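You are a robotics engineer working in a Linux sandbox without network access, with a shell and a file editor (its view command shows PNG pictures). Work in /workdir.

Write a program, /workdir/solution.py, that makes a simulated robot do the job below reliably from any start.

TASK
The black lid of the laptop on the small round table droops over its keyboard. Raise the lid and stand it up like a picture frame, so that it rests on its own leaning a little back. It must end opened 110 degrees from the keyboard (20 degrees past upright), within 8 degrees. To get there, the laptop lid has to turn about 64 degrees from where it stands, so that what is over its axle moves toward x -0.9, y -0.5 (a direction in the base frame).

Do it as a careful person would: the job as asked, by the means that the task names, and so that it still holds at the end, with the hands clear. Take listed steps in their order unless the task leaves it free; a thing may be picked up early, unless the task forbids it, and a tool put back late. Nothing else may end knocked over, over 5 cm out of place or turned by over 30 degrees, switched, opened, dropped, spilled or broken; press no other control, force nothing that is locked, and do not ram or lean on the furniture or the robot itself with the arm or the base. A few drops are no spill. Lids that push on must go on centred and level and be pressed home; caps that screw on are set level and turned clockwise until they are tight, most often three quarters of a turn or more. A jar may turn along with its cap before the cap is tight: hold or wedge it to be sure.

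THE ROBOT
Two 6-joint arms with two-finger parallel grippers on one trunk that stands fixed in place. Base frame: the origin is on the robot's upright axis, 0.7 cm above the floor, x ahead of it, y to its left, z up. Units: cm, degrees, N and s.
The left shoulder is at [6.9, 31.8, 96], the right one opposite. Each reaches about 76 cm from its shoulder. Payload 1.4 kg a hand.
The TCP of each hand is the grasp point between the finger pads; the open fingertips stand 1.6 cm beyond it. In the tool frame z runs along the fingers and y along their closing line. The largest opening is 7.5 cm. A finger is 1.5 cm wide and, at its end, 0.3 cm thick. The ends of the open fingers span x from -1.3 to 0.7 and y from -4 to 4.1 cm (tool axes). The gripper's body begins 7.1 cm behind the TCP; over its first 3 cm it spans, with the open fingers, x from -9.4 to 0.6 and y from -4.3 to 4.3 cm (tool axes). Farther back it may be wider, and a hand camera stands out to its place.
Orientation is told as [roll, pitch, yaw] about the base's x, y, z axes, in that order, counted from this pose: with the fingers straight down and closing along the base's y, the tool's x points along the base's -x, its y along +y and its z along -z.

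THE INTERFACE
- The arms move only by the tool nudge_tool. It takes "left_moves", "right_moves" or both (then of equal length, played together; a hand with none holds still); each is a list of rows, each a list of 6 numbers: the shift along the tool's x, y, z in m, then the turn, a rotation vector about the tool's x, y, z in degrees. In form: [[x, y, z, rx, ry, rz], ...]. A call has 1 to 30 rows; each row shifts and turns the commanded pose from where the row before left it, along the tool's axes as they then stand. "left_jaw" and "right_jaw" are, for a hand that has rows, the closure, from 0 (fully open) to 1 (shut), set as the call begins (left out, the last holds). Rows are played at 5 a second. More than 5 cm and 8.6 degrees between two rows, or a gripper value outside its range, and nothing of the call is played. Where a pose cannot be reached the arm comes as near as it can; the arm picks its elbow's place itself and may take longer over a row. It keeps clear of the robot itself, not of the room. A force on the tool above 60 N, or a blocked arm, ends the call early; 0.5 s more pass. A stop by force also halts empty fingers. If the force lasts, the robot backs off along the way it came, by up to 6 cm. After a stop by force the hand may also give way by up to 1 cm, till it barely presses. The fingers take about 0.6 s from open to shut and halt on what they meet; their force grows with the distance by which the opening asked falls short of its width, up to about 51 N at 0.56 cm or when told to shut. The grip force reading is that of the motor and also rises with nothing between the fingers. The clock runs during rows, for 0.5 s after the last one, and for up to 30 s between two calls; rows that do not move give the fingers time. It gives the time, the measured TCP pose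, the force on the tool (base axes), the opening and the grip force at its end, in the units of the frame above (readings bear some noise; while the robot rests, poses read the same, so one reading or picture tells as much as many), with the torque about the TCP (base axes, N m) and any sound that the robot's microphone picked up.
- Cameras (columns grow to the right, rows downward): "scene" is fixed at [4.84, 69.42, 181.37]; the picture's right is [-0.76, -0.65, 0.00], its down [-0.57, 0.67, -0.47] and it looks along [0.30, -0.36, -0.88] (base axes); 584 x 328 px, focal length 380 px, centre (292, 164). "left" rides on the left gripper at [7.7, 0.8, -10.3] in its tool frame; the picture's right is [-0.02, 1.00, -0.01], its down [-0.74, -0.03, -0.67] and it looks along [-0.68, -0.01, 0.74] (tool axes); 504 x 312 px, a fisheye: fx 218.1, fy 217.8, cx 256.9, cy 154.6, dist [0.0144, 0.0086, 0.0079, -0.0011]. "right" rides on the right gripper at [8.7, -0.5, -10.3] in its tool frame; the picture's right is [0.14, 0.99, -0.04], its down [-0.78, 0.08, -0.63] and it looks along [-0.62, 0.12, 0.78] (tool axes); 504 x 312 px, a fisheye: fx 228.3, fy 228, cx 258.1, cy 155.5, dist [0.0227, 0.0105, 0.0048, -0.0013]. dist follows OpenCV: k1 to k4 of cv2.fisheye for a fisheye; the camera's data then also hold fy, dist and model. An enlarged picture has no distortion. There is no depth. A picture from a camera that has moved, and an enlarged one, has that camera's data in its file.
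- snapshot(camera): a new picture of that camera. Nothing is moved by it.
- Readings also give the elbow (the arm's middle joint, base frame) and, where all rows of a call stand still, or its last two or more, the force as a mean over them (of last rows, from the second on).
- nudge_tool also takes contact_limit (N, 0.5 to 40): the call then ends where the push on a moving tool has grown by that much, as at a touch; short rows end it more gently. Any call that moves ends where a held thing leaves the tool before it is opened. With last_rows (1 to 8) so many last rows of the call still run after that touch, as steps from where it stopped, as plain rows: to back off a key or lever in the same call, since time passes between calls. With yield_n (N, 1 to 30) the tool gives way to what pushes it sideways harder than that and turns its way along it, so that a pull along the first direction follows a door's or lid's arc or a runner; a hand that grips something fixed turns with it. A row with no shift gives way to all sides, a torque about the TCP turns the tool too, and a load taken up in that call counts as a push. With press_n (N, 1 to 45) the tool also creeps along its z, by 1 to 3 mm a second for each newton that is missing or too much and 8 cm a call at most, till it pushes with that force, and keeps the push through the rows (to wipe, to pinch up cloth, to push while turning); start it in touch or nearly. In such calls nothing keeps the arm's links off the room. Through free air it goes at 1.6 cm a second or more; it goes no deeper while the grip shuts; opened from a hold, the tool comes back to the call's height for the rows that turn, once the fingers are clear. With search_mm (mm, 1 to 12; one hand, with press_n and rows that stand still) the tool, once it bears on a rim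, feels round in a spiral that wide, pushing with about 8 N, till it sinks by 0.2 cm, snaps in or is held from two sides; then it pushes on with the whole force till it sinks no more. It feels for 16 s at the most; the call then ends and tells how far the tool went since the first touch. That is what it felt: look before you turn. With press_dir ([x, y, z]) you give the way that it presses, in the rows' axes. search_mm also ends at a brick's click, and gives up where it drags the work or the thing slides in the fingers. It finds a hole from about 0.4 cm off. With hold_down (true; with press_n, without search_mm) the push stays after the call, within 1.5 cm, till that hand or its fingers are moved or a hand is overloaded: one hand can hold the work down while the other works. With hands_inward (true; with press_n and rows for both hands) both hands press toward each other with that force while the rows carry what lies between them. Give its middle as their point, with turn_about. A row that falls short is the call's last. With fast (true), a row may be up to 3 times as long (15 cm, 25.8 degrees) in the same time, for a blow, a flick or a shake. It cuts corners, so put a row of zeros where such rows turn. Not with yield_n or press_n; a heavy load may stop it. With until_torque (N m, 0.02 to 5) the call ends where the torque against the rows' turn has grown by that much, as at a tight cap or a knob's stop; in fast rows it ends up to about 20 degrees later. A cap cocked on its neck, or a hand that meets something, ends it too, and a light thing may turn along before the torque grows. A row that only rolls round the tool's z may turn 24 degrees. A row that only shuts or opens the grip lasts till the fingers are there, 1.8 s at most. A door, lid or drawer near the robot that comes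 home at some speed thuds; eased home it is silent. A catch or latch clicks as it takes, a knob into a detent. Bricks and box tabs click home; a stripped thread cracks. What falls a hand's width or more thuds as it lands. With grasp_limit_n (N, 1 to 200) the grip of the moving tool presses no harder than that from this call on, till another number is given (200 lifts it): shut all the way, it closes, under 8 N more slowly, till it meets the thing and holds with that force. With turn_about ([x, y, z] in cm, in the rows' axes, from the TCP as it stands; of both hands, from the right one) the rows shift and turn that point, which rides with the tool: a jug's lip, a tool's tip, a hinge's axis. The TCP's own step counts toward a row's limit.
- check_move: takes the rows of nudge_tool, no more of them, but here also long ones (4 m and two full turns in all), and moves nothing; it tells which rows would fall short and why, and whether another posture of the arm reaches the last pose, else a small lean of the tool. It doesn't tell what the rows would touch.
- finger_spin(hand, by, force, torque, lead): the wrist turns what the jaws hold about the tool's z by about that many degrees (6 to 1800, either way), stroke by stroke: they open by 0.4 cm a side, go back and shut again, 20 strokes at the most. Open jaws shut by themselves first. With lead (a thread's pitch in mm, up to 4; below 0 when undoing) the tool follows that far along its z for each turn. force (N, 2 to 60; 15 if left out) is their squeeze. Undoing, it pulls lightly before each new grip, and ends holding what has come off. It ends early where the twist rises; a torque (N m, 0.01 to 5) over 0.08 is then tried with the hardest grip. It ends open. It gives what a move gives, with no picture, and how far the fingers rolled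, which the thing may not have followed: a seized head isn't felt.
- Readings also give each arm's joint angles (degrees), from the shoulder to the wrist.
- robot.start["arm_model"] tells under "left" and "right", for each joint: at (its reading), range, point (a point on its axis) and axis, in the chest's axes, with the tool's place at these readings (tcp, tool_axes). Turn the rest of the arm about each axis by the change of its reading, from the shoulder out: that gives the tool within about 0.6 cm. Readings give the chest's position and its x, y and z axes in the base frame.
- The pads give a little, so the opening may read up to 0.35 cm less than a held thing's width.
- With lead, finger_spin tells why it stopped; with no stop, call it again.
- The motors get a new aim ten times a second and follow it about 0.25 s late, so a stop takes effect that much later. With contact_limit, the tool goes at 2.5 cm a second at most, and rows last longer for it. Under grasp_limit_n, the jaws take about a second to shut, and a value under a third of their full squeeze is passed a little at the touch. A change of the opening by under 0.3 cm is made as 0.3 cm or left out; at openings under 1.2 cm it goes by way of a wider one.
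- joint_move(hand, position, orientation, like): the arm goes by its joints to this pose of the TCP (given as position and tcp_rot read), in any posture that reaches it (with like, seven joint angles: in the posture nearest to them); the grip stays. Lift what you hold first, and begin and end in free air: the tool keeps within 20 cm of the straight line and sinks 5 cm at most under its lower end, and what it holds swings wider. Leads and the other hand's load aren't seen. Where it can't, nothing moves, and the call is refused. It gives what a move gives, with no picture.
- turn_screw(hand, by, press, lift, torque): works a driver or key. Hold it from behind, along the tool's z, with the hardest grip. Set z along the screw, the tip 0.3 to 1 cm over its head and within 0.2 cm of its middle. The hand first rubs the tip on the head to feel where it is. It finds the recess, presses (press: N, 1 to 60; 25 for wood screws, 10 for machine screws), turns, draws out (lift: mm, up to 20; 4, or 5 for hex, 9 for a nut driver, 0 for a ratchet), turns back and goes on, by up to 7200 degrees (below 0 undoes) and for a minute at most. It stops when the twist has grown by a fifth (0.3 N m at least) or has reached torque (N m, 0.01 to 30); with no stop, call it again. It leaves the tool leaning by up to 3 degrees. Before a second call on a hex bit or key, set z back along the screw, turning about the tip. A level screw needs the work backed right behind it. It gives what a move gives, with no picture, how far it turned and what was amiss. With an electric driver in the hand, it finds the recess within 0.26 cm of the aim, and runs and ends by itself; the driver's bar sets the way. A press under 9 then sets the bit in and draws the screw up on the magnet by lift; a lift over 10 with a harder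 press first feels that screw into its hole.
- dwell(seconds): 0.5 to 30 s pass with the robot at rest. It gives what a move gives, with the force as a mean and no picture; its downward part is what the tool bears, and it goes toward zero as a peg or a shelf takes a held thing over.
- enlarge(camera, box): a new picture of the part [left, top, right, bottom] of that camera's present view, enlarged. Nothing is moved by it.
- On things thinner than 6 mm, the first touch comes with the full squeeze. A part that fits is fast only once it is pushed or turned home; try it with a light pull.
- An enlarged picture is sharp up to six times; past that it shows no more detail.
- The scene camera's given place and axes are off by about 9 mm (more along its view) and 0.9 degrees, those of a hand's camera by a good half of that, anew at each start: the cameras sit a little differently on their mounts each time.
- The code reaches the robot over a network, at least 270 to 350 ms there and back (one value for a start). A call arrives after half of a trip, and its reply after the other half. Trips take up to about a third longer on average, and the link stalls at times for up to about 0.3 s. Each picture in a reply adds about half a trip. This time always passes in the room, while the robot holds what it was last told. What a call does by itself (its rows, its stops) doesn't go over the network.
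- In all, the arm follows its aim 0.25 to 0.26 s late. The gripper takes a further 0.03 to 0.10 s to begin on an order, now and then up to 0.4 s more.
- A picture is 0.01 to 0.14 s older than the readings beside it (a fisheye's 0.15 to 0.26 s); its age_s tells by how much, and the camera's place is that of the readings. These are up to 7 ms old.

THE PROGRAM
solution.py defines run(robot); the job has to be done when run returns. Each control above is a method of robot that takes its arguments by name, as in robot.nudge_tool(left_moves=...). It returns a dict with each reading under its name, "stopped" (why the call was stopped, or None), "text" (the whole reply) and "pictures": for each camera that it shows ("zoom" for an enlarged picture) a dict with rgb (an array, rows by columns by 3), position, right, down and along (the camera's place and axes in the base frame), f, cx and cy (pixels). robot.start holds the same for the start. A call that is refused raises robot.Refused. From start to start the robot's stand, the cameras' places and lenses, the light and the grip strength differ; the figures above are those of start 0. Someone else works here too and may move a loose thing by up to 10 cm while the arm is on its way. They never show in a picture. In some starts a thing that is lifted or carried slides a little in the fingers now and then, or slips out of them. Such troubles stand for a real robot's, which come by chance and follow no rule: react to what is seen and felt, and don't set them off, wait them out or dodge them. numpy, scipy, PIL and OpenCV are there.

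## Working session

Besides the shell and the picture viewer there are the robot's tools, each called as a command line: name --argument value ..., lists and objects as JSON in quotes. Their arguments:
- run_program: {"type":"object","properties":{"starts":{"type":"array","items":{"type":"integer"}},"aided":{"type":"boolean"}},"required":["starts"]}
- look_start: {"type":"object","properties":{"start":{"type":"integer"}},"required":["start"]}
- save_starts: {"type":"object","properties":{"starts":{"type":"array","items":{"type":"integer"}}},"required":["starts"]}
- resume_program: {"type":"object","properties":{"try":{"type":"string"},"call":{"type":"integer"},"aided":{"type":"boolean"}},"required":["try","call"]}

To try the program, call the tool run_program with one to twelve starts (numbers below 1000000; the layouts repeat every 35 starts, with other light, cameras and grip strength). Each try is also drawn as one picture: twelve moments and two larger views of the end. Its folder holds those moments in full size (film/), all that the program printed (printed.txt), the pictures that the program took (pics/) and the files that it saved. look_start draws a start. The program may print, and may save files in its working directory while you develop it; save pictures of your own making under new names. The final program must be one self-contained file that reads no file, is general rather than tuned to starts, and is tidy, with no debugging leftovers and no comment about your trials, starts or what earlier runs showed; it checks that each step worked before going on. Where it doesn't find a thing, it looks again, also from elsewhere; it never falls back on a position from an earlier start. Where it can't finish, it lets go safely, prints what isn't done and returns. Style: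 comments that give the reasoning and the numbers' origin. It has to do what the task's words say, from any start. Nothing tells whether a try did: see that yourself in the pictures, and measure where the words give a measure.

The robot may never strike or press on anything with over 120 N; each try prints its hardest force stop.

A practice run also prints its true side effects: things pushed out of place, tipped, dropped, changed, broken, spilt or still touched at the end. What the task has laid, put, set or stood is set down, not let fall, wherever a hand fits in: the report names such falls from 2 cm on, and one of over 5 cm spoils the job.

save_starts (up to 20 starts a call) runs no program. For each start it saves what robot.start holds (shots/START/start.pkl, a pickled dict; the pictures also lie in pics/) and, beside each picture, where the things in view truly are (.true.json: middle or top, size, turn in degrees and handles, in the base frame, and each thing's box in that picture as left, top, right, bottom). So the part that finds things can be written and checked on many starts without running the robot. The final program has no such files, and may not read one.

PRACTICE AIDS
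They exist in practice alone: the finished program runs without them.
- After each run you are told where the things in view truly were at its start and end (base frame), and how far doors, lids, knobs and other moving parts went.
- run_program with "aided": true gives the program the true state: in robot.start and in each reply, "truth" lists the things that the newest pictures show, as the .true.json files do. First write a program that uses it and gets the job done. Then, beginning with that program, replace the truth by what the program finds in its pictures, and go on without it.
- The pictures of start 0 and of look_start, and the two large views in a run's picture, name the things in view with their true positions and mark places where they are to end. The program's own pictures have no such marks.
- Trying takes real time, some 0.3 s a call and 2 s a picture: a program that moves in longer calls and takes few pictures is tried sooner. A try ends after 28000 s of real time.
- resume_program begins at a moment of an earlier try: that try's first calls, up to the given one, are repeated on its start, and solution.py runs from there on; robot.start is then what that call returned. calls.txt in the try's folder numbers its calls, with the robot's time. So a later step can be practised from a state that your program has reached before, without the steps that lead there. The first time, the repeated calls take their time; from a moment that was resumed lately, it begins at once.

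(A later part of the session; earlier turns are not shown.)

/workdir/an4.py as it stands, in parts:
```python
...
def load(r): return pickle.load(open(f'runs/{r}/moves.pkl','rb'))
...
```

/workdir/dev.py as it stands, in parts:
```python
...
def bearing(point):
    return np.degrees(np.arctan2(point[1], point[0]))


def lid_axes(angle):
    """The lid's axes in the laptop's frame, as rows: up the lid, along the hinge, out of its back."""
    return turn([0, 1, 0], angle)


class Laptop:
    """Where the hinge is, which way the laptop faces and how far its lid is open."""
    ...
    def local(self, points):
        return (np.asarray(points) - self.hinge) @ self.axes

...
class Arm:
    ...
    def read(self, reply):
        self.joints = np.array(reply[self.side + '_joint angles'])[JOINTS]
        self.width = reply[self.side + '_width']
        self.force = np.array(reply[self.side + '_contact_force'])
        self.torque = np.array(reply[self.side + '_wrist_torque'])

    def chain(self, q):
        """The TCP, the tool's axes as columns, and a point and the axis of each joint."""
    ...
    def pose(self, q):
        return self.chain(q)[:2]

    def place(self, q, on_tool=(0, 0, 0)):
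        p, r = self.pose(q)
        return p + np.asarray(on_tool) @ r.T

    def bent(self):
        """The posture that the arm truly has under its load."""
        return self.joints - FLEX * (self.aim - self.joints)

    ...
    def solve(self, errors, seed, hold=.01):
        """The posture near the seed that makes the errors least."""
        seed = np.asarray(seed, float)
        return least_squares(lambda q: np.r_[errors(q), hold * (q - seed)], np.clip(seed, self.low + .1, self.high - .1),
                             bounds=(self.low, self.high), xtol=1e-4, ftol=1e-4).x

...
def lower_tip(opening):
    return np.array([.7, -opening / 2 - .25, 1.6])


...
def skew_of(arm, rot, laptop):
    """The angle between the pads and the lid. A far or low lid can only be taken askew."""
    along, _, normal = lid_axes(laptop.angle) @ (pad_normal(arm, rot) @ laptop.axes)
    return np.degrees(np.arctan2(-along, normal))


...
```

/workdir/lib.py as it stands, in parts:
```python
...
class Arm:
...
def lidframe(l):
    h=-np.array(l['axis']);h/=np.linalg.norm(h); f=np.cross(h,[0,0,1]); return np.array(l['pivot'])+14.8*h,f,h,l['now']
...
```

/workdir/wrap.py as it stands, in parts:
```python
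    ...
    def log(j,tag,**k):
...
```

run_program --starts '[117,121,113,123,125,126,127,128,129,130,131,132]' --aided true

```text
start 117: the program ran to its end; ended at 210 s after 110 calls; force stops 0; side effects: none; picture: runs/063_start117/film.png
truly, at the start (base frame, cm): laptop lid middle [63.2, -3.7, 85.3], turned to 62.1 degrees (shut 0.0, open 130.0); parts carton middle [60.1, 29.1, 78.1], turned 84.0 degrees; parts box lid middle [58.9, 18.2, 78.3], turned 109.0 degrees; small screwdriver middle [33.4, 11.7, 74.3], turned -48.0 degrees; small parts box middle [58.9, 18.2, 76.0], turned 109.0 degrees; adapter lead middle [65.4, -25.7, 74.0]; small screwdriver middle [39.8, -2.2, 74.3], turned 116.0 degrees; laptop cable plug middle [64.7, -19.7, 74.4], turned 170.0 degrees; water bottle middle [70.2, 20.7, 87.2], turned 85.0 degrees; bottle cap middle [70.2, 20.7, 102.1], turned 85.0 degrees; laptop middle [69.8, -4.8, 74.4], turned 170.0 degrees
truly, at the end (base frame, cm): laptop lid middle [53.6, -2.1, 85.4], turned to 111.4 degrees (shut 0.0, open 130.0); bottle cap middle [70.2, 20.7, 102.1], turned 85.0 degrees; laptop cable plug middle [64.2, -19.6, 74.4], turned 170.0 degrees; adapter lead middle [65.2, -25.7, 74.0]; usb cable middle [79.5, -14.8, 73.9]; usb adapter middle [69.8, -28.6, 70.7], turned 20.0 degrees; laptop middle [69.4, -4.8, 74.4], turned 170.0 degrees; water bottle middle [70.2, 20.7, 87.2], turned 85.0 degrees; parts box lid middle [58.9, 18.2, 78.3], turned 109.0 degrees; laptop power key middle [63.6, 8.7, 75.2], slid to -0.0 (shut 0.0, open 0.1)
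truly, parts that move: laptop lid turns from 0 (shut) to 130 (open) degrees: 62.1 at the start, 61.9 to 111.4 on the way, 111.4 at the end; laptop power key slides from 0 (shut) to 1 (open) mm: -0 at the start, -0 to -0 on the way, -0 at the end
Done: the lid stands at 111 degrees.
T28 62(0 0)0|W 69(-1 0)0|P-8 111(0 0)0| err 0.4 0.4 0.7 1.4 0.2 sh 0.69 cable at 23 end -0.1 -0.2 -0.1

start 121: the program ran to its end; ended at 436 s after 217 calls; force stops 0; side effects: none; picture: runs/063_start121/film.png
truly, at the start (base frame, cm): laptop lid middle [63.4, -2.0, 84.5], turned to 61.0 degrees (shut 0.0, open 130.0); parts carton middle [55.9, 29.8, 78.0], turned 131.0 degrees; parts box lid middle [58.1, 19.6, 77.7], turned 104.0 degrees; small parts box middle [58.1, 19.6, 75.4], turned 104.0 degrees; small screwdriver middle [38.1, 11.0, 73.7], turned -33.0 degrees; small screwdriver middle [38.0, -2.8, 73.7], turned 144.0 degrees; adapter lead middle [65.8, -23.9, 73.3]; laptop power key middle [63.7, 10.4, 74.6], slid to -0.0 (shut 0.0, open 0.1); usb adapter middle [70.4, -26.6, 70.1], turned 14.0 degrees; water bottle middle [75.8, 18.2, 86.6], turned 66.0 degrees; bottle cap middle [75.8, 18.2, 101.5], turned 66.0 degrees; usb cable middle [76.7, -14.4, 73.7]; laptop middle [69.8, -2.9, 73.8], turned 171.0 degrees
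truly, at the end (base frame, cm): laptop lid middle [51.7, -0.9, 84.7], turned to 112.6 degrees (shut 0.0, open 130.0); bottle cap middle [75.8, 18.2, 101.5], turned 66.0 degrees; laptop cable plug middle [63.3, -17.9, 73.8], turned 173.0 degrees; adapter lead middle [64.4, -24.0, 73.4]; usb cable middle [76.7, -14.7, 73.4]; usb adapter middle [69.1, -27.1, 70.2], turned 19.0 degrees; laptop middle [67.8, -2.9, 73.8], turned 173.0 degrees; usb plug middle [83.8, -1.8, 73.4], turned 86.0 degrees; parts box lid middle [58.1, 19.6, 77.7], turned 104.0 degrees; water bottle middle [75.8, 18.2, 86.6], turned 66.0 degrees; laptop power key middle [61.4, 10.3, 74.6], slid to -0.0 (shut 0.0, open 0.1); small parts box middle [58.1, 19.6, 75.4], turned 104.0 degrees; small screwdriver middle [38.1, 11.0, 73.7], turned -33.0 degrees
truly, parts that move: laptop lid turns from 0 (shut) to 130 (open) degrees: 61 at the start, 60.4 to 112.6 on the way, 112.6 at the end; laptop power key slides from 0 (shut) to 1 (open) mm: -0 at the start, -0 to -0 on the way, -0 at the end
A step was halted: stopped in row 2 (left hand): the arm was blocked; the commanded pose is now the measured one
Done: the lid stands at 112 degrees.
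T12 61(0 0)0|W 65(0 0)0|P-8 67(0 0)1|P-8 82(0 0)1|D-4 90(-2 0)1|P-8 113(-2 0)1| err 0.6 0.3 1.1 0.9 0.7 sh 0.62 cable at 20 end 0.0 -0.3 -0.3 plug 0.0 -0.1 5

start 113: the program ran to its end; ended at 461 s after 249 calls; force stops 0; side effects: none; picture: runs/063_start113/film.png
truly, at the start (base frame, cm): laptop lid middle [62.9, -11.0, 85.1], turned to 50.5 degrees (shut 0.0, open 130.0); laptop cable plug middle [60.7, -26.5, 75.5], turned 164.0 degrees; adapter lead middle [60.8, -32.6, 75.0]; small screwdriver middle [39.6, -6.1, 75.4], turned 140.0 degrees; parts carton middle [62.7, 21.1, 79.6], turned 75.0 degrees; parts box lid middle [60.1, 11.9, 79.4], turned 77.0 degrees; small parts box middle [60.1, 11.9, 77.1], turned 77.0 degrees; small screwdriver middle [34.8, 1.3, 75.4], turned -67.0 degrees; laptop middle [67.5, -12.3, 75.5], turned 164.0 degrees; water bottle middle [75.0, 11.0, 88.3], turned 54.0 degrees; usb cable middle [77.4, -24.0, 74.4]; bottle cap middle [75.0, 11.0, 103.1], turned 54.0 degrees
truly, at the end (base frame, cm): laptop lid middle [48.3, -7.2, 86.3], turned to 112.6 degrees (shut 0.0, open 130.0); adapter lead middle [57.6, -31.7, 75.3]; laptop cable plug middle [58.3, -25.3, 75.5], turned 168.0 degrees; bottle cap middle [75.0, 11.0, 103.1], turned 54.0 degrees; usb cable middle [74.0, -27.6, 73.7]; usb adapter middle [59.6, -36.9, 71.9], turned 1.0 degrees; laptop middle [64.2, -10.7, 75.5], turned 168.0 degrees; usb plug middle [84.0, -10.2, 75.1], turned 112.0 degrees; parts box lid middle [60.1, 11.9, 79.4], turned 77.0 degrees; water bottle middle [75.0, 11.0, 88.3], turned 54.0 degrees; laptop power key middle [59.0, 3.0, 76.3], slid to -0.0 (shut 0.0, open 0.1)
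truly, parts that move: laptop lid turns from 0 (shut) to 130 (open) degrees: 50.5 at the start, 50.1 to 112.6 on the way, 112.6 at the end; laptop power key slides from 0 (shut) to 1 (open) mm: -0 at the start, -0 to -0 on the way, -0 at the end
Done: the lid stands at 114 degrees.
T23 50(0 0)0|W 65(0 0)0|D+2 64(-5 -1)1|Pc[-1 -2 0]-4 65(-6 -1)4|c[-1 -2 0]D-2 64(-12 -3)4|Pc[-3 -3 0]-2 112(-11 -3)7|G 113(-4 1)4| err 1.3 0.6 1.2 0.4 1.2 sh 0.62 cable at 24 end -2.3 -4.4 -0.7 plug 0.0 -1.1 0

start 123: the program ran to its end; ended at 394 s after 210 calls; force stops 0; side effects: none; picture: runs/063_start123/film.png
truly, at the start (base frame, cm): laptop lid middle [62.4, -5.1, 84.7], turned to 45.7 degrees (shut 0.0, open 130.0); parts carton middle [52.1, 27.0, 79.5], turned 127.0 degrees; parts box lid middle [56.8, 18.0, 79.5], turned 113.0 degrees; small parts box middle [56.8, 18.0, 77.2], turned 113.0 degrees; small screwdriver middle [32.4, -9.4, 75.5], turned 133.0 degrees; adapter lead middle [61.8, -26.6, 75.1]; laptop cable plug middle [61.1, -20.6, 75.6], turned 170.0 degrees; small screwdriver middle [31.4, 4.1, 75.5], turned -118.0 degrees; usb adapter middle [66.4, -29.5, 71.8], turned 11.0 degrees; water bottle middle [72.8, 18.4, 88.4], turned 113.0 degrees; bottle cap middle [72.8, 18.4, 103.3], turned 113.0 degrees; usb cable middle [72.8, -17.0, 75.5]; laptop middle [66.4, -5.8, 75.6], turned 170.0 degrees
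truly, at the end (base frame, cm): laptop lid middle [52.6, -1.0, 86.1], turned to 116.5 degrees (shut 0.0, open 130.0); bottle cap middle [72.8, 18.4, 103.3], turned 113.0 degrees; laptop cable plug middle [62.4, -19.7, 75.6], turned 165.0 degrees; adapter lead middle [62.6, -25.9, 75.4]; usb cable middle [75.0, -18.3, 75.2]; usb adapter middle [66.7, -29.7, 72.1], turned 20.0 degrees; laptop middle [68.9, -5.4, 75.6], turned 165.0 degrees; water bottle middle [72.8, 18.4, 88.4], turned 113.0 degrees; parts box lid middle [56.8, 18.0, 79.5], turned 113.0 degrees; usb plug middle [83.6, -7.2, 75.2], turned 73.0 degrees; small parts box middle [56.8, 18.0, 77.2], turned 113.0 degrees
truly, parts that move: laptop lid turns from 0 (shut) to 130 (open) degrees: 45.7 at the start, 45.4 to 129.6 on the way, 116.5 at the end; laptop power key slides from 0 (shut) to 1 (open) mm: -0 at the start, -0 to -0 on the way, -0 at the end
Done: the lid stands at 116 degrees.
T19 46(0 0)0|W 68(0 0)0|P-8 122(2 0)-4|Pc[2 -1 0]-8 117(3 0)-5|Pc[2 -1 0]-8 116(2 1)-5| err 0.5 0.6 0.7 1.1 1.8 sh 0.78 cable at 20 end 2.4 -0.9 -0.3 plug 1.0 0.9 21

start 125: the program ran to its end; ended at 417 s after 227 calls; force stops 0; side effects: none; picture: runs/063_start125/film.png
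truly, at the start (base frame, cm): laptop lid middle [58.2, -6.2, 84.1], turned to 55.0 degrees (shut 0.0, open 130.0); parts carton middle [49.6, 26.3, 78.1], turned 101.0 degrees; parts box lid middle [53.6, 17.7, 77.8], turned 107.0 degrees; small parts box middle [53.6, 17.7, 75.5], turned 107.0 degrees; adapter lead middle [58.6, -28.0, 73.4]; laptop cable plug middle [58.0, -21.9, 73.9], turned 169.0 degrees; small screwdriver middle [31.3, -6.3, 73.8], turned 108.0 degrees; water bottle middle [67.7, 17.0, 86.7], turned 78.0 degrees; bottle cap middle [67.7, 17.0, 101.6], turned 78.0 degrees; small screwdriver middle [28.8, 2.0, 73.8], turned -71.0 degrees; usb cable middle [70.4, -18.4, 73.7]; laptop middle [63.6, -7.2, 73.9], turned 169.0 degrees
truly, at the end (base frame, cm): laptop lid middle [46.4, -4.3, 85.3], turned to 105.8 degrees (shut 0.0, open 130.0); bottle cap middle [67.7, 17.0, 101.6], turned 78.0 degrees; adapter lead middle [56.7, -27.6, 73.6]; laptop cable plug middle [56.7, -21.2, 73.9], turned 173.0 degrees; usb cable middle [72.5, -22.3, 72.0]; usb adapter middle [59.4, -32.0, 69.8], turned 0.0 degrees; laptop middle [61.3, -6.2, 73.9], turned 173.0 degrees; usb plug middle [79.5, -7.4, 73.5], turned 123.0 degrees; water bottle middle [67.7, 17.0, 86.7], turned 78.0 degrees; parts box lid middle [53.6, 17.7, 77.8], turned 107.0 degrees
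truly, parts that move: laptop lid turns from 0 (shut) to 130 (open) degrees: 55 at the start, 54.6 to 105.9 on the way, 105.8 at the end; laptop power key slides from 0 (shut) to 1 (open) mm: -0 at the start, -0 to -0 on the way, -0 at the end
Done: the lid stands at 107 degrees.
T29 55(0 0)0|W 63(0 0)0|P-4 63(0 0)1|D-2 62(-11 -1)6|Pc[-2 -2 -1]-2 106(-12 -1)9|G 106(-2 1)3| err 2.3 0.4 0.7 1.1 1.4 sh 0.58 cable at 20 end 2.8 -3.4 -1.7 plug -0.5 -0.1 58

start 126: the program ran to its end; ended at 403 s after 223 calls; force stops 0; side effects: none; picture: runs/063_start126/film.png
truly, at the start (base frame, cm): laptop lid middle [57.7, -9.2, 85.9], turned to 55.0 degrees (shut 0.0, open 130.0); parts carton middle [52.9, 24.0, 80.0], turned 87.0 degrees; adapter lead middle [56.9, -31.1, 75.3]; laptop cable plug middle [56.6, -25.0, 75.7], turned 166.0 degrees; parts box lid middle [53.9, 13.2, 79.6], turned 103.0 degrees; small parts box middle [53.9, 13.2, 77.3], turned 103.0 degrees; small screwdriver middle [29.5, -10.5, 75.7], turned 96.0 degrees; small screwdriver middle [29.1, 8.6, 75.7], turned -23.0 degrees; laptop middle [63.0, -10.6, 75.7], turned 166.0 degrees; usb cable middle [70.5, -21.9, 75.3]; water bottle middle [69.3, 11.0, 88.5], turned 131.0 degrees; bottle cap middle [69.3, 11.0, 103.4], turned 131.0 degrees; usb plug middle [77.0, -9.9, 75.4], turned 85.0 degrees
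truly, at the end (base frame, cm): laptop lid middle [44.6, -6.6, 87.0], turned to 107.1 degrees (shut 0.0, open 130.0); bottle cap middle [69.3, 11.0, 103.4], turned 131.0 degrees; adapter lead middle [53.4, -30.5, 75.5]; laptop cable plug middle [54.2, -24.1, 75.8], turned 169.0 degrees; usb cable middle [68.2, -26.8, 73.9]; usb adapter middle [55.0, -35.5, 71.7], turned -7.0 degrees; laptop middle [59.6, -9.4, 75.7], turned 169.0 degrees; usb plug middle [77.1, -12.0, 75.4], turned 126.0 degrees; parts box lid middle [53.9, 13.2, 79.6], turned 103.0 degrees; water bottle middle [69.3, 11.0, 88.5], turned 131.0 degrees; laptop power key middle [54.0, 4.2, 76.5], slid to -0.0 (shut 0.0, open 0.1)
truly, parts that move: laptop lid turns from 0 (shut) to 130 (open) degrees: 55 at the start, 54.7 to 107.1 on the way, 107.1 at the end; laptop power key slides from 0 (shut) to 1 (open) mm: -0 at the start, -0 to -0 on the way, -0 at the end
Done: the lid stands at 107 degrees.
T26 55(0 0)0|W 68(0 0)0|P-4 68(-2 0)3|D-4 68(-13 -2)4|Pc[-4 -4 -1]-3 107(-15 -2)9|G 107(-4 0)3| err 0.6 1.1 0.3 0.6 0.6 sh 0.58 cable at 22 end -1.0 -5.3 -1.4 plug 0.6 -2.0 41

start 127: the program ran to its end; ended at 419 s after 221 calls; force stops 0; side effects: none; picture: runs/063_start127/film.png
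truly, at the start (base frame, cm): laptop lid middle [57.5, -10.7, 85.1], turned to 62.4 degrees (shut 0.0, open 130.0); laptop cable plug middle [56.9, -26.7, 74.3], turned 163.0 degrees; adapter lead middle [56.8, -32.8, 73.8]; parts carton middle [61.2, 22.1, 78.3], turned 72.0 degrees; small screwdriver middle [29.2, -14.1, 74.1], turned 64.0 degrees; parts box lid middle [56.0, 12.2, 78.1], turned 98.0 degrees; small parts box middle [56.0, 12.2, 75.9], turned 98.0 degrees; small screwdriver middle [32.2, 7.3, 74.1], turned -48.0 degrees; laptop middle [63.9, -12.7, 74.2], turned 163.0 degrees; usb cable middle [71.4, -24.0, 73.8]; water bottle middle [72.0, 7.0, 87.1], turned 27.0 degrees; bottle cap middle [72.0, 7.0, 101.9], turned 27.0 degrees
truly, at the end (base frame, cm): laptop lid middle [46.4, -7.4, 85.5], turned to 107.0 degrees (shut 0.0, open 130.0); bottle cap middle [72.9, 7.5, 101.9], turned 31.0 degrees; adapter lead middle [55.9, -31.4, 74.2]; laptop cable plug middle [56.0, -25.0, 74.3], turned 169.0 degrees; usb adapter middle [58.7, -36.8, 71.3], turned 14.0 degrees; usb cable middle [72.1, -27.3, 72.6]; laptop middle [61.4, -10.2, 74.2], turned 169.0 degrees; parts box lid middle [56.0, 12.2, 78.1], turned 98.0 degrees; water bottle middle [72.9, 7.5, 87.1], turned 31.0 degrees; usb plug middle [80.8, -14.0, 73.9], turned 107.0 degrees; laptop power key middle [55.8, 3.4, 75.1], slid to -0.0 (shut 0.0, open 0.1); small parts box middle [56.0, 12.2, 75.9], turned 98.0 degrees
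truly, parts that move: laptop lid turns from 0 (shut) to 130 (open) degrees: 62.4 at the start, 61.6 to 107 on the way, 107 at the end; laptop power key slides from 0 (shut) to 1 (open) mm: -0 at the start, -0 to -0 on the way, -0 at the end
Done: the lid stands at 108 degrees.
T19 62(0 0)0|W 63(0 0)0|D+0 62(-8 -1)8|Pc[0 -2 -1]-2 78(-10 -1)13|Pc[0 -2 -1]+0 107(-11 -1)18|G 107(-3 2)6| err 1.2 0.6 0.7 1.0 0.6 sh 0.57 cable at 22 end 1.6 -3.0 -1.2 plug 0.1 0.2 28

start 128: the program ran to its end; ended at 221 s after 115 calls; force stops 0; side effects: none; picture: runs/063_start128/film.png
truly, at the start (base frame, cm): laptop lid middle [60.1, -1.8, 83.6], turned to 48.0 degrees (shut 0.0, open 130.0); parts carton middle [55.0, 30.7, 78.4], turned 114.0 degrees; parts box lid middle [53.0, 20.0, 78.1], turned 101.0 degrees; small parts box middle [53.0, 20.0, 75.8], turned 101.0 degrees; adapter lead middle [60.9, -23.4, 73.7]; laptop cable plug middle [59.9, -17.4, 74.2], turned 173.0 degrees; small screwdriver middle [33.5, -2.2, 74.1], turned 146.0 degrees; small screwdriver middle [29.2, 7.1, 74.1], turned -43.0 degrees; water bottle middle [68.7, 19.2, 87.0], turned 142.0 degrees; usb adapter middle [65.6, -26.0, 70.5], turned 14.0 degrees; bottle cap middle [68.7, 19.2, 101.9], turned 142.0 degrees; laptop middle [64.4, -2.3, 74.2], turned 173.0 degrees; usb cable middle [72.2, -11.5, 74.0]
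truly, at the end (base frame, cm): laptop lid middle [47.6, 0.4, 84.9], turned to 114.5 degrees (shut 0.0, open 130.0); bottle cap middle [68.7, 19.2, 101.9], turned 142.0 degrees; adapter lead middle [59.7, -23.3, 73.9]; laptop cable plug middle [58.9, -17.1, 74.2], turned 171.0 degrees; usb cable middle [72.0, -12.3, 73.9]; usb adapter middle [64.4, -26.6, 70.9], turned 23.0 degrees; laptop middle [64.0, -2.3, 74.2], turned 171.0 degrees; water bottle middle [68.7, 19.2, 87.0], turned 142.0 degrees; parts box lid middle [53.0, 20.0, 78.1], turned 101.0 degrees; usb plug middle [79.4, 0.1, 73.9], turned 75.0 degrees
truly, parts that move: laptop lid turns from 0 (shut) to 130 (open) degrees: 48 at the start, 47.7 to 114.5 on the way, 114.5 at the end
Done: the lid stands at 115 degrees.
T15 48(0 0)0|W 67(-1 0)-2|P-5 114(0 0)-2| err 0.9 0.7 0.9 1.3 0.2 sh 0.76 cable at 20 end -0.1 -0.8 -0.1 plug 0.0 0.0 3

start 129: the program ran to its end; ended at 418 s after 226 calls; force stops 0; side effects: none; picture: runs/063_start129/film.png
truly, at the start (base frame, cm): laptop lid middle [58.4, 2.1, 84.1], turned to 55.0 degrees (shut 0.0, open 130.0); parts carton middle [49.0, 33.8, 78.1], turned 96.0 degrees; parts box lid middle [53.6, 24.3, 77.8], turned 110.0 degrees; small parts box middle [53.6, 24.3, 75.5], turned 110.0 degrees; adapter lead middle [59.1, -19.7, 73.5]; water bottle middle [66.0, 22.1, 86.7], turned 77.0 degrees; small screwdriver middle [30.5, 8.5, 73.9], turned -74.0 degrees; bottle cap middle [66.0, 22.1, 101.6], turned 77.0 degrees; usb adapter middle [63.6, -22.6, 70.2], turned 13.0 degrees; small screwdriver middle [29.4, 0.2, 73.9], turned 101.0 degrees; laptop middle [63.8, 1.2, 73.9], turned 170.0 degrees; usb cable middle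 [72.8, -9.5, 73.4]
truly, at the end (base frame, cm): laptop lid middle [46.3, 3.6, 85.3], turned to 105.7 degrees (shut 0.0, open 130.0); bottle cap middle [66.0, 22.1, 101.6], turned 77.0 degrees; adapter lead middle [57.6, -19.2, 73.7]; laptop cable plug middle [57.4, -12.8, 73.9], turned 176.0 degrees; usb cable middle [73.2, -13.4, 71.8]; usb adapter middle [60.2, -23.7, 69.9], turned 2.0 degrees; laptop middle [61.2, 2.4, 73.9], turned 176.0 degrees; water bottle middle [66.0, 22.1, 86.7], turned 77.0 degrees; usb plug middle [79.0, 2.6, 73.5], turned 134.0 degrees; parts box lid middle [53.6, 24.3, 77.8], turned 110.0 degrees
truly, parts that move: laptop lid turns from 0 (shut) to 130 (open) degrees: 55 at the start, 54.6 to 106 on the way, 105.7 at the end; laptop power key slides from 0 (shut) to 1 (open) mm: -0 at the start, -0 to -0 on the way, -0 at the end
Done: the lid stands at 107 degrees.
T30 55(0 0)0|W 62(0 0)-1c[0 -1 0]^3|P-6 62(-1 0)0c[0 -1 0]|D-4 62(-10 -1)1|Pc[-3 -3 0]-3 106(-12 -1)6|G 106(-3 1)6| err 1.0 0.9 1.0 0.3 2.1 sh 0.66 cable at 22 end 1.1 -3.8 -1.6 plug 0.8 -0.7 39

start 130: the program ran to its end; ended at 410 s after 219 calls; force stops 0; side effects: none; picture: runs/063_start130/film.png
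truly, at the start (base frame, cm): laptop lid middle [61.9, -8.1, 85.5], turned to 61.3 degrees (shut 0.0, open 130.0); small screwdriver middle [34.6, -11.3, 74.6], turned 127.0 degrees; parts carton middle [61.1, 24.2, 78.6], turned 101.0 degrees; small screwdriver middle [36.7, 8.5, 74.6], turned -108.0 degrees; adapter lead middle [61.5, -30.2, 74.3]; laptop cable plug middle [61.5, -24.0, 74.8], turned 164.0 degrees; parts box lid middle [60.5, 14.6, 78.7], turned 102.0 degrees; small parts box middle [60.5, 14.6, 76.4], turned 102.0 degrees; laptop middle [68.2, -9.9, 74.8], turned 164.0 degrees; water bottle middle [74.8, 11.6, 87.6], turned 46.0 degrees; usb cable middle [76.8, -20.9, 74.3]; bottle cap middle [74.8, 11.6, 102.4], turned 46.0 degrees
truly, at the end (base frame, cm): laptop lid middle [50.1, -5.1, 86.1], turned to 106.4 degrees (shut 0.0, open 130.0); bottle cap middle [74.8, 11.6, 102.4], turned 46.0 degrees; adapter lead middle [58.7, -29.3, 74.6]; laptop cable plug middle [59.1, -22.9, 74.8], turned 168.0 degrees; usb cable middle [75.6, -24.6, 73.0]; usb adapter middle [61.3, -34.3, 71.3], turned 6.0 degrees; laptop middle [64.9, -8.3, 74.8], turned 168.0 degrees; water bottle middle [74.8, 11.6, 87.6], turned 46.0 degrees; parts box lid middle [60.5, 14.6, 78.7], turned 102.0 degrees; usb plug middle [83.9, -9.0, 74.4], turned 127.0 degrees; laptop power key middle [59.7, 5.4, 75.6], slid to -0.0 (shut 0.0, open 0.1)
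truly, parts that move: laptop lid turns from 0 (shut) to 130 (open) degrees: 61.3 at the start, 60.3 to 106.7 on the way, 106.4 at the end; laptop power key slides from 0 (shut) to 1 (open) mm: -0 at the start, -0 to -0 on the way, -0 at the end
Done: the lid stands at 107 degrees.
T33 61(0 0)0|W 62(0 0)0|c[0 -1 0]D+2 61(-4 0)5|c[0 -1 -1]D+0 60(-12 -2)11|Pc[-2 -3 -1]-1 107(-14 -2)16|G 106(-4 1)4| err 0.7 0.4 0.2 0.8 2.2 sh 0.66 cable at 23 end -0.2 -3.9 -1.3 plug -0.0 -0.6 6

start 131: the program ran to its end; ended at 228 s after 118 calls; force stops 0; side effects: none; picture: runs/063_start131/film.png
truly, at the start (base frame, cm): laptop lid middle [58.4, 3.5, 84.8], turned to 48.6 degrees (shut 0.0, open 130.0); parts box lid middle [52.0, 26.1, 79.3], turned 99.0 degrees; small parts box middle [52.0, 26.1, 77.0], turned 99.0 degrees; parts carton middle [53.4, 36.5, 79.4], turned 103.0 degrees; adapter lead middle [59.2, -18.1, 74.9]; small screwdriver middle [25.3, 13.0, 75.4], turned -61.0 degrees; water bottle middle [67.7, 26.0, 88.2], turned 43.0 degrees; usb adapter middle [63.8, -20.7, 71.7], turned 14.0 degrees; bottle cap middle [67.7, 26.0, 103.1], turned 43.0 degrees; small screwdriver middle [28.8, -2.5, 75.4], turned 142.0 degrees; laptop middle [62.8, 2.9, 75.4], turned 172.0 degrees; usb cable middle [72.7, -6.4, 74.9]; supplies carton middle [24.9, -63.1, 62.2], turned 95.0 degrees
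truly, at the end (base frame, cm): laptop lid middle [47.2, 4.8, 86.6], turned to 108.6 degrees (shut 0.0, open 130.0); bottle cap middle [67.7, 26.0, 103.1], turned 43.0 degrees; laptop cable plug middle [58.2, -12.1, 75.4], turned 173.0 degrees; adapter lead middle [59.2, -18.1, 74.9]; usb cable middle [72.7, -6.3, 74.9]; usb adapter middle [63.8, -20.7, 71.6], turned 14.0 degrees; laptop middle [62.6, 3.0, 75.4], turned 173.0 degrees; water bottle middle [67.7, 26.0, 88.2], turned 43.0 degrees; parts box lid middle [52.0, 26.1, 79.3], turned 99.0 degrees
truly, parts that move: laptop lid turns from 0 (shut) to 130 (open) degrees: 48.6 at the start, 48.2 to 108.6 on the way, 108.6 at the end
Done: the lid stands at 110 degrees.
T24 49(0 0)0|W 67(0 0)0|P-6 109(0 0)1| err 0.6 0.3 0.3 0.4 0.9 sh 0.84 cable at 23 end -0.0 0.1 0.0

start 132: the program ran to its end; ended at 418 s after 226 calls; force stops 0; side effects: none; picture: runs/063_start132/film.png
truly, at the start (base frame, cm): laptop lid middle [62.6, 0.5, 85.7], turned to 62.7 degrees (shut 0.0, open 130.0); parts carton middle [58.4, 32.4, 79.1], turned 107.0 degrees; parts box lid middle [58.9, 22.3, 78.8], turned 90.0 degrees; small parts box middle [58.9, 22.3, 76.5], turned 90.0 degrees; small screwdriver middle [36.5, 8.4, 74.7], turned -73.0 degrees; adapter lead middle [65.0, -21.5, 74.4]; small screwdriver middle [38.0, -1.6, 74.7], turned 94.0 degrees; water bottle middle [75.2, 21.0, 87.7], turned 123.0 degrees; bottle cap middle [75.2, 21.0, 102.5], turned 123.0 degrees; laptop middle [69.3, -0.6, 74.8], turned 171.0 degrees; usb cable middle [77.4, -10.9, 74.5]
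truly, at the end (base frame, cm): laptop lid middle [51.9, 2.0, 86.2], turned to 105.5 degrees (shut 0.0, open 130.0); bottle cap middle [75.2, 21.0, 102.5], turned 123.0 degrees; adapter lead middle [63.8, -20.7, 74.7]; laptop cable plug middle [63.1, -14.3, 74.9], turned 176.0 degrees; usb adapter middle [67.2, -25.3, 71.5], turned 18.0 degrees; usb cable middle [79.6, -14.0, 73.1]; laptop middle [66.8, 1.0, 74.8], turned 176.0 degrees; parts box lid middle [58.9, 22.3, 78.8], turned 90.0 degrees; water bottle middle [75.2, 21.0, 87.7], turned 123.0 degrees; laptop power key middle [59.7, 13.8, 75.7], slid to -0.0 (shut 0.0, open 0.1)
truly, parts that move: laptop lid turns from 0 (shut) to 130 (open) degrees: 62.7 at the start, 61.2 to 105.6 on the way, 105.5 at the end; laptop power key slides from 0 (shut) to 1 (open) mm: -0 at the start, -0 to -0 on the way, -0 at the end
Done: the lid stands at 106 degrees.
T35 63(0 0)0|W 62(0 1)2|c[1 0 0]D+0 61(-11 -1)7|W c[-2 -2 0]62(-10 -1)7|Pc[-2 -2 0]-3 106(-13 -1)14|G 106(-3 1)5| err 1.5 1.3 0.3 0.8 0.5 sh 0.62 cable at 21 end 2.7 -2.7 -1.4
```

```bash
cd /workdir && cat an20.py; python - <<'EOF'
import pickle,sys,numpy as np,dev
from lib import lidframe
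S=lambda v:' '.join('%.0f'%x for x in v)
d='runs/063_start123';st,M=pickle.load(open(d+'/moves.pkl','rb'));log=open(d+'/log.txt').read().splitlines();A=dev.Arm(st,'left')
s=[n for n,l in enumerate(log) if l.startswith('straddled')][0];e=[n for n,l in enumerate(log) if l.startswith('off')][0]
for m in M:
    if s<=m['line']<=e and 'left' in m['goals']:
        kw,r=m['calls'][-1];A.read(r);A.aim=m['goals']['left']
        if not r['lid']: print('-',log[m['line']][:90]);continue
        O,f,h,th=lidframe(r['lid']);L=dev.Laptop(O,dev.bearing(f),th)
        tip=lambda q:(L.local(A.place(q,dev.FINGERTIP))@dev.lid_axes(th).T)[::2].round(1)
        print('%.0f'%th,O.round(1),'g%.0f w%.1f'%(kw.get('grasp_limit_n',0),A.width),'n',len(kw['left_moves']),'skew %.0f'%dev.skew_of(A,A.pose(A.bent())[1],L),tip(A.bent()),log[m['line']].split(' w')[0],(r['stopped'] or '')[:30])
EOF
```

```text
# compact pull logs: torque/skew/angle and the fingertip's stray, with the true slide and twist
import pickle,sys,numpy as np,dev
from lib import lidframe
def lap(t):
    O,f,h,th=lidframe(t);return dev.Laptop(O,dev.bearing(f),th)
d='runs/'+sys.argv[1];st,M=pickle.load(open(d+'/moves.pkl','rb'));log=open(d+'/log.txt').read().splitlines();k=-1
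which=[int(x) for x in sys.argv[2:]];R=dev.Arm(st,'right')
for n,l in enumerate(log):
    w=l.split()
    if w[0]=='straddled' and log[n+1].startswith('pull'):
        k+=1;L0=None
        if k in which: print('--',' '.join(log[n-1].split()[:9]),' '.join(w[:7]))
    if w[0]=='pull' and k in which:
        m=[m for m in M if m['line']==n][-1];r=m['calls'][-1][1];t=''
        if r.get('lid'):
            L=lap(r['lid']);L0=L0 or L;R.read(r);R.aim=m['goals'].get('right',R.joints)
            t='th %.0f d %.1f %.1f y %.0f tip %.1f %.1f'%(L.angle,*(L0.local(L.world(dev.CENTRE))-dev.CENTRE)[:2],L.yaw-L0.yaw,*L.local(R.place(R.bent(),dev.lower_tip(0)))[:2])
        print('s%s T%s e%s r%s f%s h%s'%tuple(w[2:13:2]),w[15],'|',t,'|',l.split('F')[1].replace('.','').replace('  ',' '))
68 [55.4 -3.6 76.3] g0 w7.5 n 5 skew 77 [32.  11.9] straddled skew 66 est 69 r 235 
68 [55.4 -3.6 76.3] g0 w7.5 n 4 skew 66 [24.2  5.6] straddled skew 66 est 69 r 235 
68 [55.4 -3.6 76.3] g0 w7.5 n 4 skew 66 [20.9  0.7] straddled skew 66 est 69 r 235 
66 [55.4 -3.6 76.3] g0 w7.5 n 2 skew 70 [19.8 -0.3] straddled skew 66 est 69 r 235 
65 [55.4 -3.6 76.3] g0 w7.5 n 6 skew 70 [18.6 -0.1] straddled skew 66 est 69 r 235 
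65 [55.4 -3.6 76.3] g200 w7.5 n 3 skew 70 [18.6 -0.1] pull s 63 T 0 est 71 r 237 f -0 h -1 z -0 
66 [55.4 -3.6 76.3] g200 w7.5 n 4 skew 68 [18.6  0.1] pull s 60 T 3 est 72 r 238 f -0 h -1 z -0 
69 [55.4 -3.6 76.3] g200 w7.5 n 3 skew 63 [18.6  0.4] pull s 55 T 6 est 74 r 239 f -0 h -1 z 0 
69 [55.4 -3.6 76.3] g12 w5.9 n 5 skew 66 [19.5 -0.2] pull s 55 T 8 est 75 r 241 f 0 h -1 z -0 
71 [55.4 -3.6 76.3] g16 w5.3 n 4 skew 64 [19.7 -0.2] pull s 54 T 11 est 77 r 241 f 0 h -1 z 1 
73 [55.4 -3.6 76.3] g17 w4.8 n 2 skew 61 [19.8 -0.1] pull s 51 T 13 est 78 r 241 f -0 h -1 z 1 
76 [55.4 -3.6 76.3] g18 w4.1 n 2 skew 58 [20.1 -0.2] pull s 49 T 16 est 81 r 243 f 0 h -1 z -2 
79 [55.4 -3.6 76.3] g19 w3.5 n 2 skew 54 [20.2 -0.1] pull s 45 T 17 est 84 r 243 f 0 h -1 z -2 
82 [55.4 -3.6 76.3] g20 w3.1 n 4 skew 49 [20.4 -0.2] pull s 40 T 18 est 87 r 245 f 0 h -1 z -0 
85 [55.4 -3.6 76.3] g22 w2.7 n 2 skew 45 [20.5 -0.2] pull s 35 T 18 est 89 r 246 f 1 h -1 z -0 
88 [55.4 -3.6 76.3] g23 w2.4 n 2 skew 41 [20.6 -0.2] pull s 32 T 19 est 92 r 247 f 0 h -1 z 0 
91 [55.4 -3.6 76.3] g26 w2.2 n 2 skew 38 [20.6 -0.2] pull s 28 T 19 est 94 r 247 f 1 h -1 z 0 
92 [55.4 -3.6 76.3] g35 w2.1 n 3 skew 37 [20.5 -0.2] pull s 25 T 21 est 95 r 246 f -0 h -0 z -3 
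93 [55.4 -3.6 76.3] g41 w2.0 n 2 skew 36 [20.6 -0.2] pull s 24 T 25 est 96 r 247 f 0 h -0 z -1 
97 [55.8 -4.  76.3] g42 w1.7 n 2 skew 31 [20.5 -0.1] pull s 23 T 28 est 99 r 246 f 6 h -1 z -1 
117 [58.4 -5.1 76.3] g43 w0.6 n 2 skew 5 [20.4 -0. ] pull s 20 T 29 est 110 r 234 f 34 h -11 z -2 
121 [59.5 -5.8 76.3] g54 w0.5 n 6 skew 0 [20.3  0.3] ease est 111 
121 [59.5 -5.8 76.3] g24 w0.5 n 3 skew -0 [20.3  0.2] ease est 111 
121 [59.5 -5.8 76.3] g8 w0.5 n 4 skew -0 [20.3  0.2] off  
121 [59.5 -5.8 76.3] g200 w7.5 n 5 skew -1 [20.6  0.3] off  
122 [59.5 -5.8 76.3] g0 w7.5 n 5 skew 1 [29.4 -0.8] off  
```

View /workdir/runs/063_start127/film.png

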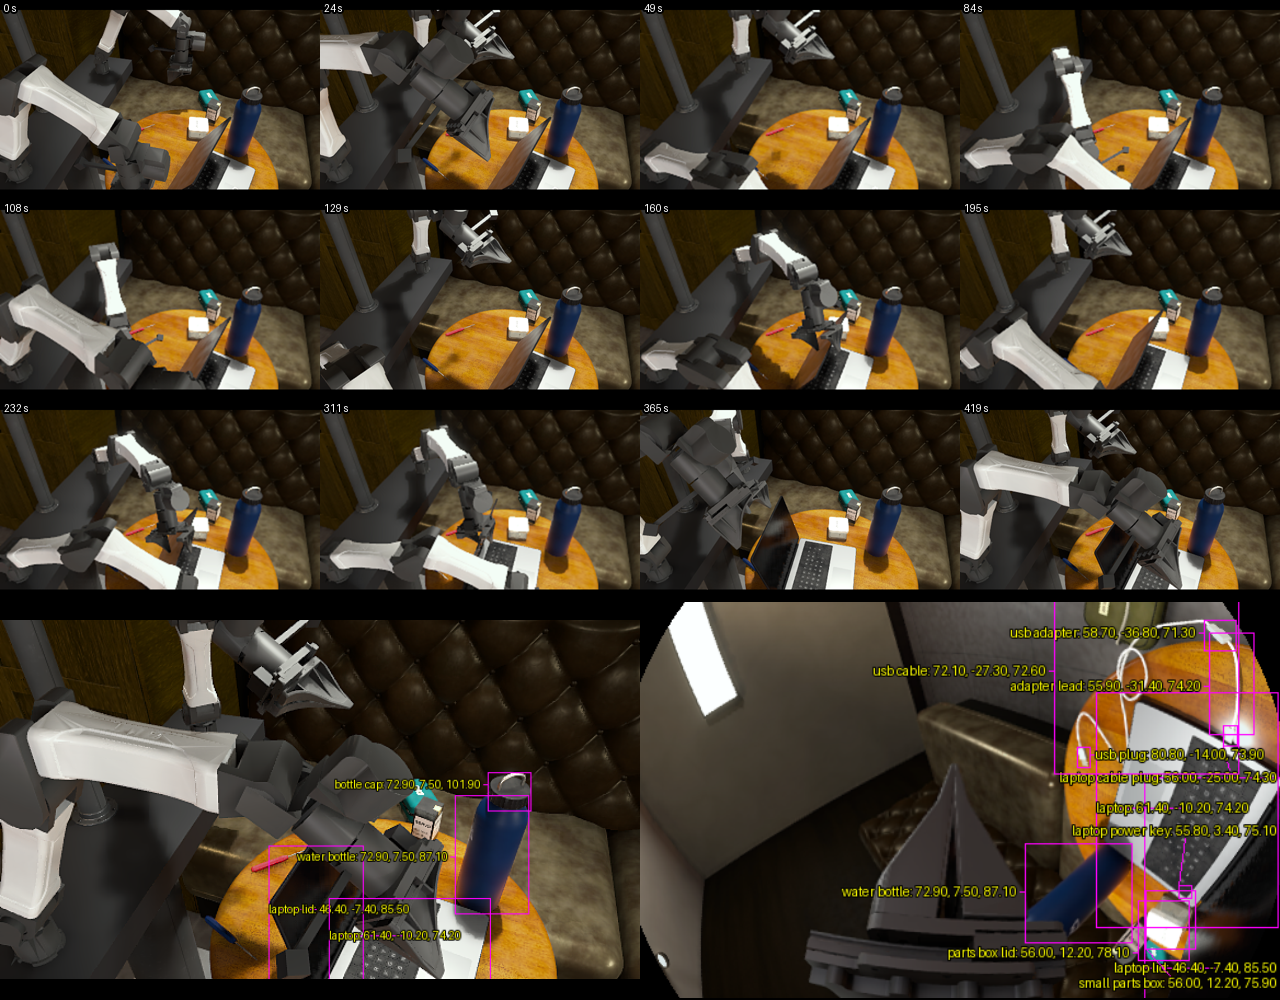

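```bash
cd /workdir && cat > an27.py <<'EOF'
# spring-reckoned wrench of both hands in the laptop's frame during a pull
import pickle,sys,numpy as np,dev
from lib import lidframe
S=lambda v:' '.join('%.0f'%x for x in v)
def wrench(A,pt):
    _,_,P,X=A.chain(A.joints);J=np.hstack([np.cross(X,(pt-P)/100),X])
    return np.linalg.solve(J,dev.STIFFNESS*np.radians(A.aim-A.joints))
d='runs/'+sys.argv[1];st,M=pickle.load(open(d+'/moves.pkl','rb'));log=open(d+'/log.txt').read().splitlines();A=dev.Arm(st,'left');R=dev.Arm(st,'right')
k=int(sys.argv[2]);last=int(sys.argv[3])
s=[n for n,l in enumerate(log) if l.startswith('straddled') and log[n+1].startswith('pull')][k];e=[n for n,l in enumerate(log) if l.startswith('off') and n>s][0]
for m in M:
    if max(s,e-last)<=m['line']<=e and 'left' in m['goals']:
        kw,r=m['calls'][-1];A.read(r);A.aim=m['goals']['left'];R.read(r);R.aim=m['goals'].get('right',m['before']['right'][0])
        if not r['lid']: print('-',log[m['line']][:90]);continue
        O,f,h,th=lidframe(r['lid']);L=dev.Laptop(O,dev.bearing(f),th)
        wl=wrench(A,A.place(A.joints));wr=wrench(R,R.place(R.joints,dev.lower_tip(0)))
        tip=(L.local(A.place(A.bent(),dev.FINGERTIP))@dev.lid_axes(th).T)[0]
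        print('%.0f'%th,'x%.1f'%O[0],'g%.0f/%.0f w%.1f'%(kw.get('grasp_limit_n',0),r['left_gripper_force'],A.width),'sk%.0f t%.1f'%(dev.skew_of(A,A.pose(A.bent())[1],L),tip),'L',S(wl[:3]@L.axes),'M%.1f'%-(wl[3:]@L.axes)[1],'R',S(wr[:3]@L.axes),'|',' '.join(log[m['line']].split(' w')[0].split()[:7]))
EOF
python an27.py 063_start123 0 12; echo; python an27.py 063_start123 1 30;  echo; python an27.py 063_start123 2 30
```

```text
76 x55.4 g18/13 w4.1 sk58 t20.1 L -175 113 -89 M42.7 R -6 -1 -25 | pull s 49 T 16 est 81
79 x55.4 g19/15 w3.5 sk54 t20.2 L 20 -18 -7 M-5.7 R -13 -1 -25 | pull s 45 T 17 est 84
82 x55.4 g20/18 w3.1 sk49 t20.4 L -99 68 -62 M25.7 R -67 -3 -19 | pull s 40 T 18 est 87
85 x55.4 g22/19 w2.7 sk45 t20.5 L 51 -42 11 M-14.0 R -33 -2 -22 | pull s 35 T 18 est 89
88 x55.4 g23/20 w2.4 sk41 t20.6 L -29 20 -31 M8.0 R -184 -8 -7 | pull s 32 T 19 est 92
91 x55.4 g26/22 w2.2 sk38 t20.6 L -40 31 -39 M11.6 R -58 -2 -20 | pull s 28 T 19 est 94
92 x55.4 g35/27 w2.1 sk37 t20.5 L -26 20 -31 M8.1 R -93 -4 -15 | pull s 25 T 21 est 95
93 x55.4 g41/35 w2.0 sk36 t20.6 L 44 -39 8 M-11.4 R -89 -4 -16 | pull s 24 T 25 est 96
97 x55.8 g42/34 w1.7 sk31 t20.5 L 23 -21 -5 M-5.4 R -229 -9 -2 | pull s 23 T 28 est 99
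117 x58.4 g43/46 w0.6 sk5 t20.4 L 63 -55 15 M-15.6 R -60 -5 -16 | pull s 20 T 29 est 110
121 x59.5 g54/51 w0.5 sk0 t20.3 L 25 -24 7 M-5.4 R -255 -22 5 | ease est 111
121 x59.5 g24/26 w0.5 sk-0 t20.3 L -39 42 -29 M12.6 R -193 -17 1 | ease est 111
121 x59.5 g8/11 w0.5 sk-0 t20.3 L -43 45 -25 M12.5 R -193 -17 1 | off
121 x59.5 g200/0 w7.5 sk-1 t20.6 L -113 117 -64 M32.7 R -193 -17 1 | off
122 x59.5 g0/0 w7.5 sk1 t29.4 L -3 2 -1 M0.8 R -193 -17 1 | off

122 x58.1 g0/0 w7.5 sk16 t34.3 L 13 -12 12 M-4.6 R -82 -11 -14 | straddled skew 2 est 127 r 210
122 x58.1 g0/0 w7.5 sk3 t28.2 L 8 -10 6 M-2.7 R -82 -11 -14 | straddled skew 2 est 127 r 210
122 x58.1 g0/0 w7.5 sk3 t21.9 L 2 -0 -2 M-0.2 R -82 -11 -14 | straddled skew 2 est 127 r 210
122 x58.1 g0/0 w7.5 sk2 t18.2 L 8 -7 1 M-1.9 R -82 -11 -14 | straddled skew 2 est 127 r 210
129 x58.1 g0/1 w7.5 sk-8 t17.5 L -4 3 -1 M0.6 R -82 -11 -14 | straddled skew 2 est 127 r 210
130 x58.1 g8/0 w5.6 sk-13 t16.8 L 10 -8 2 M-2.6 R -107 -14 -11 | pull s -4 T 0 est 121
128 x58.1 g8/4 w2.2 sk-18 t16.3 L 22 -16 8 M-5.5 R -196 -27 -2 | pull s -1 T 0 est 124
126 x58.1 g14/9 w1.7 sk-14 t16.4 L 7 -7 2 M-2.1 R -207 -28 -1 | pull s -6 T 6 est 123
125 x58.1 g21/13 w1.4 sk-12 t16.4 L 31 -24 12 M-8.8 R -207 -28 -1 | pull s -4 T 8 est 122
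120 x58.0 g30/30 w0.6 sk-4 t16.4 L -20 16 -10 M4.2 R -207 -28 -1 | pull s -3 T 12 est 119
119 x58.0 g43/51 w0.6 sk-4 t16.4 L 28 -20 11 M-8.8 R -207 -28 -1 | pull s 0 T 12 est 119
119 x57.9 g55/51 w0.6 sk-4 t16.4 L -16 14 -9 M3.1 R -208 -28 -1 | pull s 0 T 16 est 118
119 x57.9 g58/51 w0.5 sk-3 t16.3 L -12 12 -7 M2.4 R -33 -4 -19 | pull s 1 T 19 est 118
119 x57.9 g59/51 w0.5 sk-3 t16.3 L 0 3 -2 M-0.6 R -64 -9 -16 | pull s 1 T 23 est 118
118 x57.9 g60/52 w0.5 sk-2 t16.3 L -10 11 -6 M2.5 R -276 -39 7 | pull s 2 T 26 est 118
118 x57.9 g61/51 w0.5 sk-1 t16.3 L -10 12 -7 M3.0 R -139 -20 -7 | pull s 2 T 30 est 118
118 x57.9 g62/51 w0.5 sk-0 t16.4 L -16 17 -11 M5.0 R -21 -2 -19 | pull s 3 T 33 est 118
117 x58.1 g63/51 w0.5 sk-0 t16.2 L -11 14 -9 M4.1 R -34 -5 -18 | pull s 3 T 36 est 118
117 x58.2 g64/51 w0.5 sk-0 t16.4 L -1 7 -6 M1.8 R 17 4 -24 | pull s 3 T 40 est 118
117 x58.2 g65/51 w0.5 sk-0 t16.3 L 1 6 -6 M1.6 R -33 -4 -18 | pull s 3 T 43 est 118
117 x58.2 g66/51 w0.5 sk-0 t16.3 L 9 2 -4 M-0.2 R -33 -4 -18 | pull s 4 T 45 est 117
117 x58.5 g67/51 w0.5 sk-0 t16.3 L 6 4 -6 M1.1 R -342 -61 15 | pull s 4 T 48 est 117
117 x58.5 g68/51 w0.5 sk-0 t16.3 L 5 6 -7 M1.7 R -329 -59 14 | pull s 4 T 50 est 117
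117 x58.9 g69/51 w0.5 sk-0 t16.3 L 3 6 -8 M2.3 R -327 -62 14 | pull s 4 T 53 est 116
117 x58.8 g62/51 w0.5 sk0 t16.4 L 2 -2 -2 M-0.4 R -176 -34 -2 | ease est 116
116 x58.0 g45/51 w0.5 sk-1 t16.4 L 27 -22 9 M-8.3 R -146 -23 -7 | ease est 117
117 x58.0 g8/11 w0.5 sk-2 t16.3 L -43 30 -18 M11.6 R -146 -23 -7 | off
117 x58.0 g200/0 w7.5 sk-2 t16.4 L -15 10 -4 M3.7 R -146 -23 -7 | off
117 x58.0 g0/0 w7.5 sk1 t25.3 L -23 17 -14 M6.6 R -154 -24 -6 | off

117 x58.3 g0/0 w7.5 sk19 t34.3 L 1 -1 0 M-0.3 R 94 14 -34 | straddled skew 3 est 122 r 208
117 x58.3 g0/0 w7.5 sk4 t28.2 L -0 -0 -2 M0.1 R 94 14 -34 | straddled skew 3 est 122 r 208
117 x58.3 g0/0 w7.5 sk3 t21.8 L -5 6 -6 M1.9 R 94 14 -34 | straddled skew 3 est 122 r 208
117 x58.3 g0/0 w7.5 sk3 t18.2 L 0 1 -2 M0.3 R 94 14 -34 | straddled skew 3 est 122 r 208
124 x58.3 g0/0 w7.5 sk-8 t17.2 L -10 8 -3 M2.1 R 94 14 -34 | straddled skew 3 est 122 r 208
124 x58.3 g8/0 w5.6 sk-12 t16.3 L 7 -4 2 M-1.7 R 40 7 -27 | pull s -2 T 0 est 117
124 x58.3 g8/0 w2.3 sk-14 t15.9 L -14 11 -6 M3.9 R 29 5 -26 | pull s 1 T 0 est 120
123 x58.3 g14/8 w1.6 sk-12 t15.7 L -6 5 -2 M1.2 R 9 2 -24 | pull s -1 T 6 est 120
120 x58.3 g28/16 w0.9 sk-7 t15.6 L -9 6 -3 M1.2 R 8 2 -24 | pull s -2 T 11 est 119
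118 x58.2 g34/31 w0.6 sk-4 t15.6 L -13 9 -4 M1.9 R 8 2 -24 | pull s -0 T 13 est 118
118 x58.3 g56/51 w0.6 sk-4 t15.6 L -6 4 -2 M-0.2 R 8 2 -24 | pull s 0 T 16 est 118
118 x58.2 g57/51 w0.6 sk-4 t15.6 L -35 25 -13 M7.9 R -15 -2 -22 | pull s 1 T 19 est 118
118 x58.1 g59/52 w0.5 sk-3 t15.5 L -40 29 -16 M9.8 R -107 -17 -11 | pull s 1 T 23 est 118
118 x58.2 g60/51 w0.5 sk-3 t15.6 L -21 17 -8 M5.0 R -25 -3 -20 | pull s 1 T 26 est 118
117 x58.1 g61/51 w0.5 sk-2 t15.5 L -23 19 -9 M5.9 R -65 -9 -15 | pull s 2 T 29 est 118
117 x58.2 g62/51 w0.5 sk-1 t15.5 L -15 14 -7 M4.2 R -48 -7 -17 | pull s 3 T 32 est 118
117 x58.2 g63/51 w0.5 sk-1 t15.5 L -13 13 -7 M4.1 R -49 -7 -17 | pull s 3 T 36 est 118
117 x58.2 g64/51 w0.5 sk-0 t15.5 L 4 3 -2 M0.0 R 29 7 -26 | pull s 3 T 39 est 118
117 x58.3 g65/51 w0.5 sk-0 t15.5 L 3 4 -3 M0.6 R -32 -4 -19 | pull s 3 T 42 est 118
117 x58.3 g66/51 w0.5 sk-0 t15.5 L 6 3 -3 M0.4 R -26 -3 -20 | pull s 3 T 45 est 118
117 x58.3 g67/51 w0.5 sk-0 t15.5 L 7 3 -3 M0.4 R -25 -3 -20 | pull s 3 T 48 est 118
117 x58.3 g61/51 w0.5 sk-0 t15.6 L 22 -16 9 M-6.4 R -17 -2 -21 | ease est 117
116 x57.9 g41/51 w0.5 sk-1 t15.7 L 20 -18 8 M-6.8 R -232 -38 0 | ease est 118
116 x57.9 g8/10 w0.5 sk-2 t15.5 L 1 -1 1 M-0.3 R -235 -38 1 | off
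116 x57.9 g200/0 w7.5 sk-3 t15.8 L -26 17 -8 M6.6 R -235 -38 1 | off
116 x57.9 g0/0 w7.5 sk-0 t24.4 L -42 30 -26 M12.1 R -235 -38 1 | off
```

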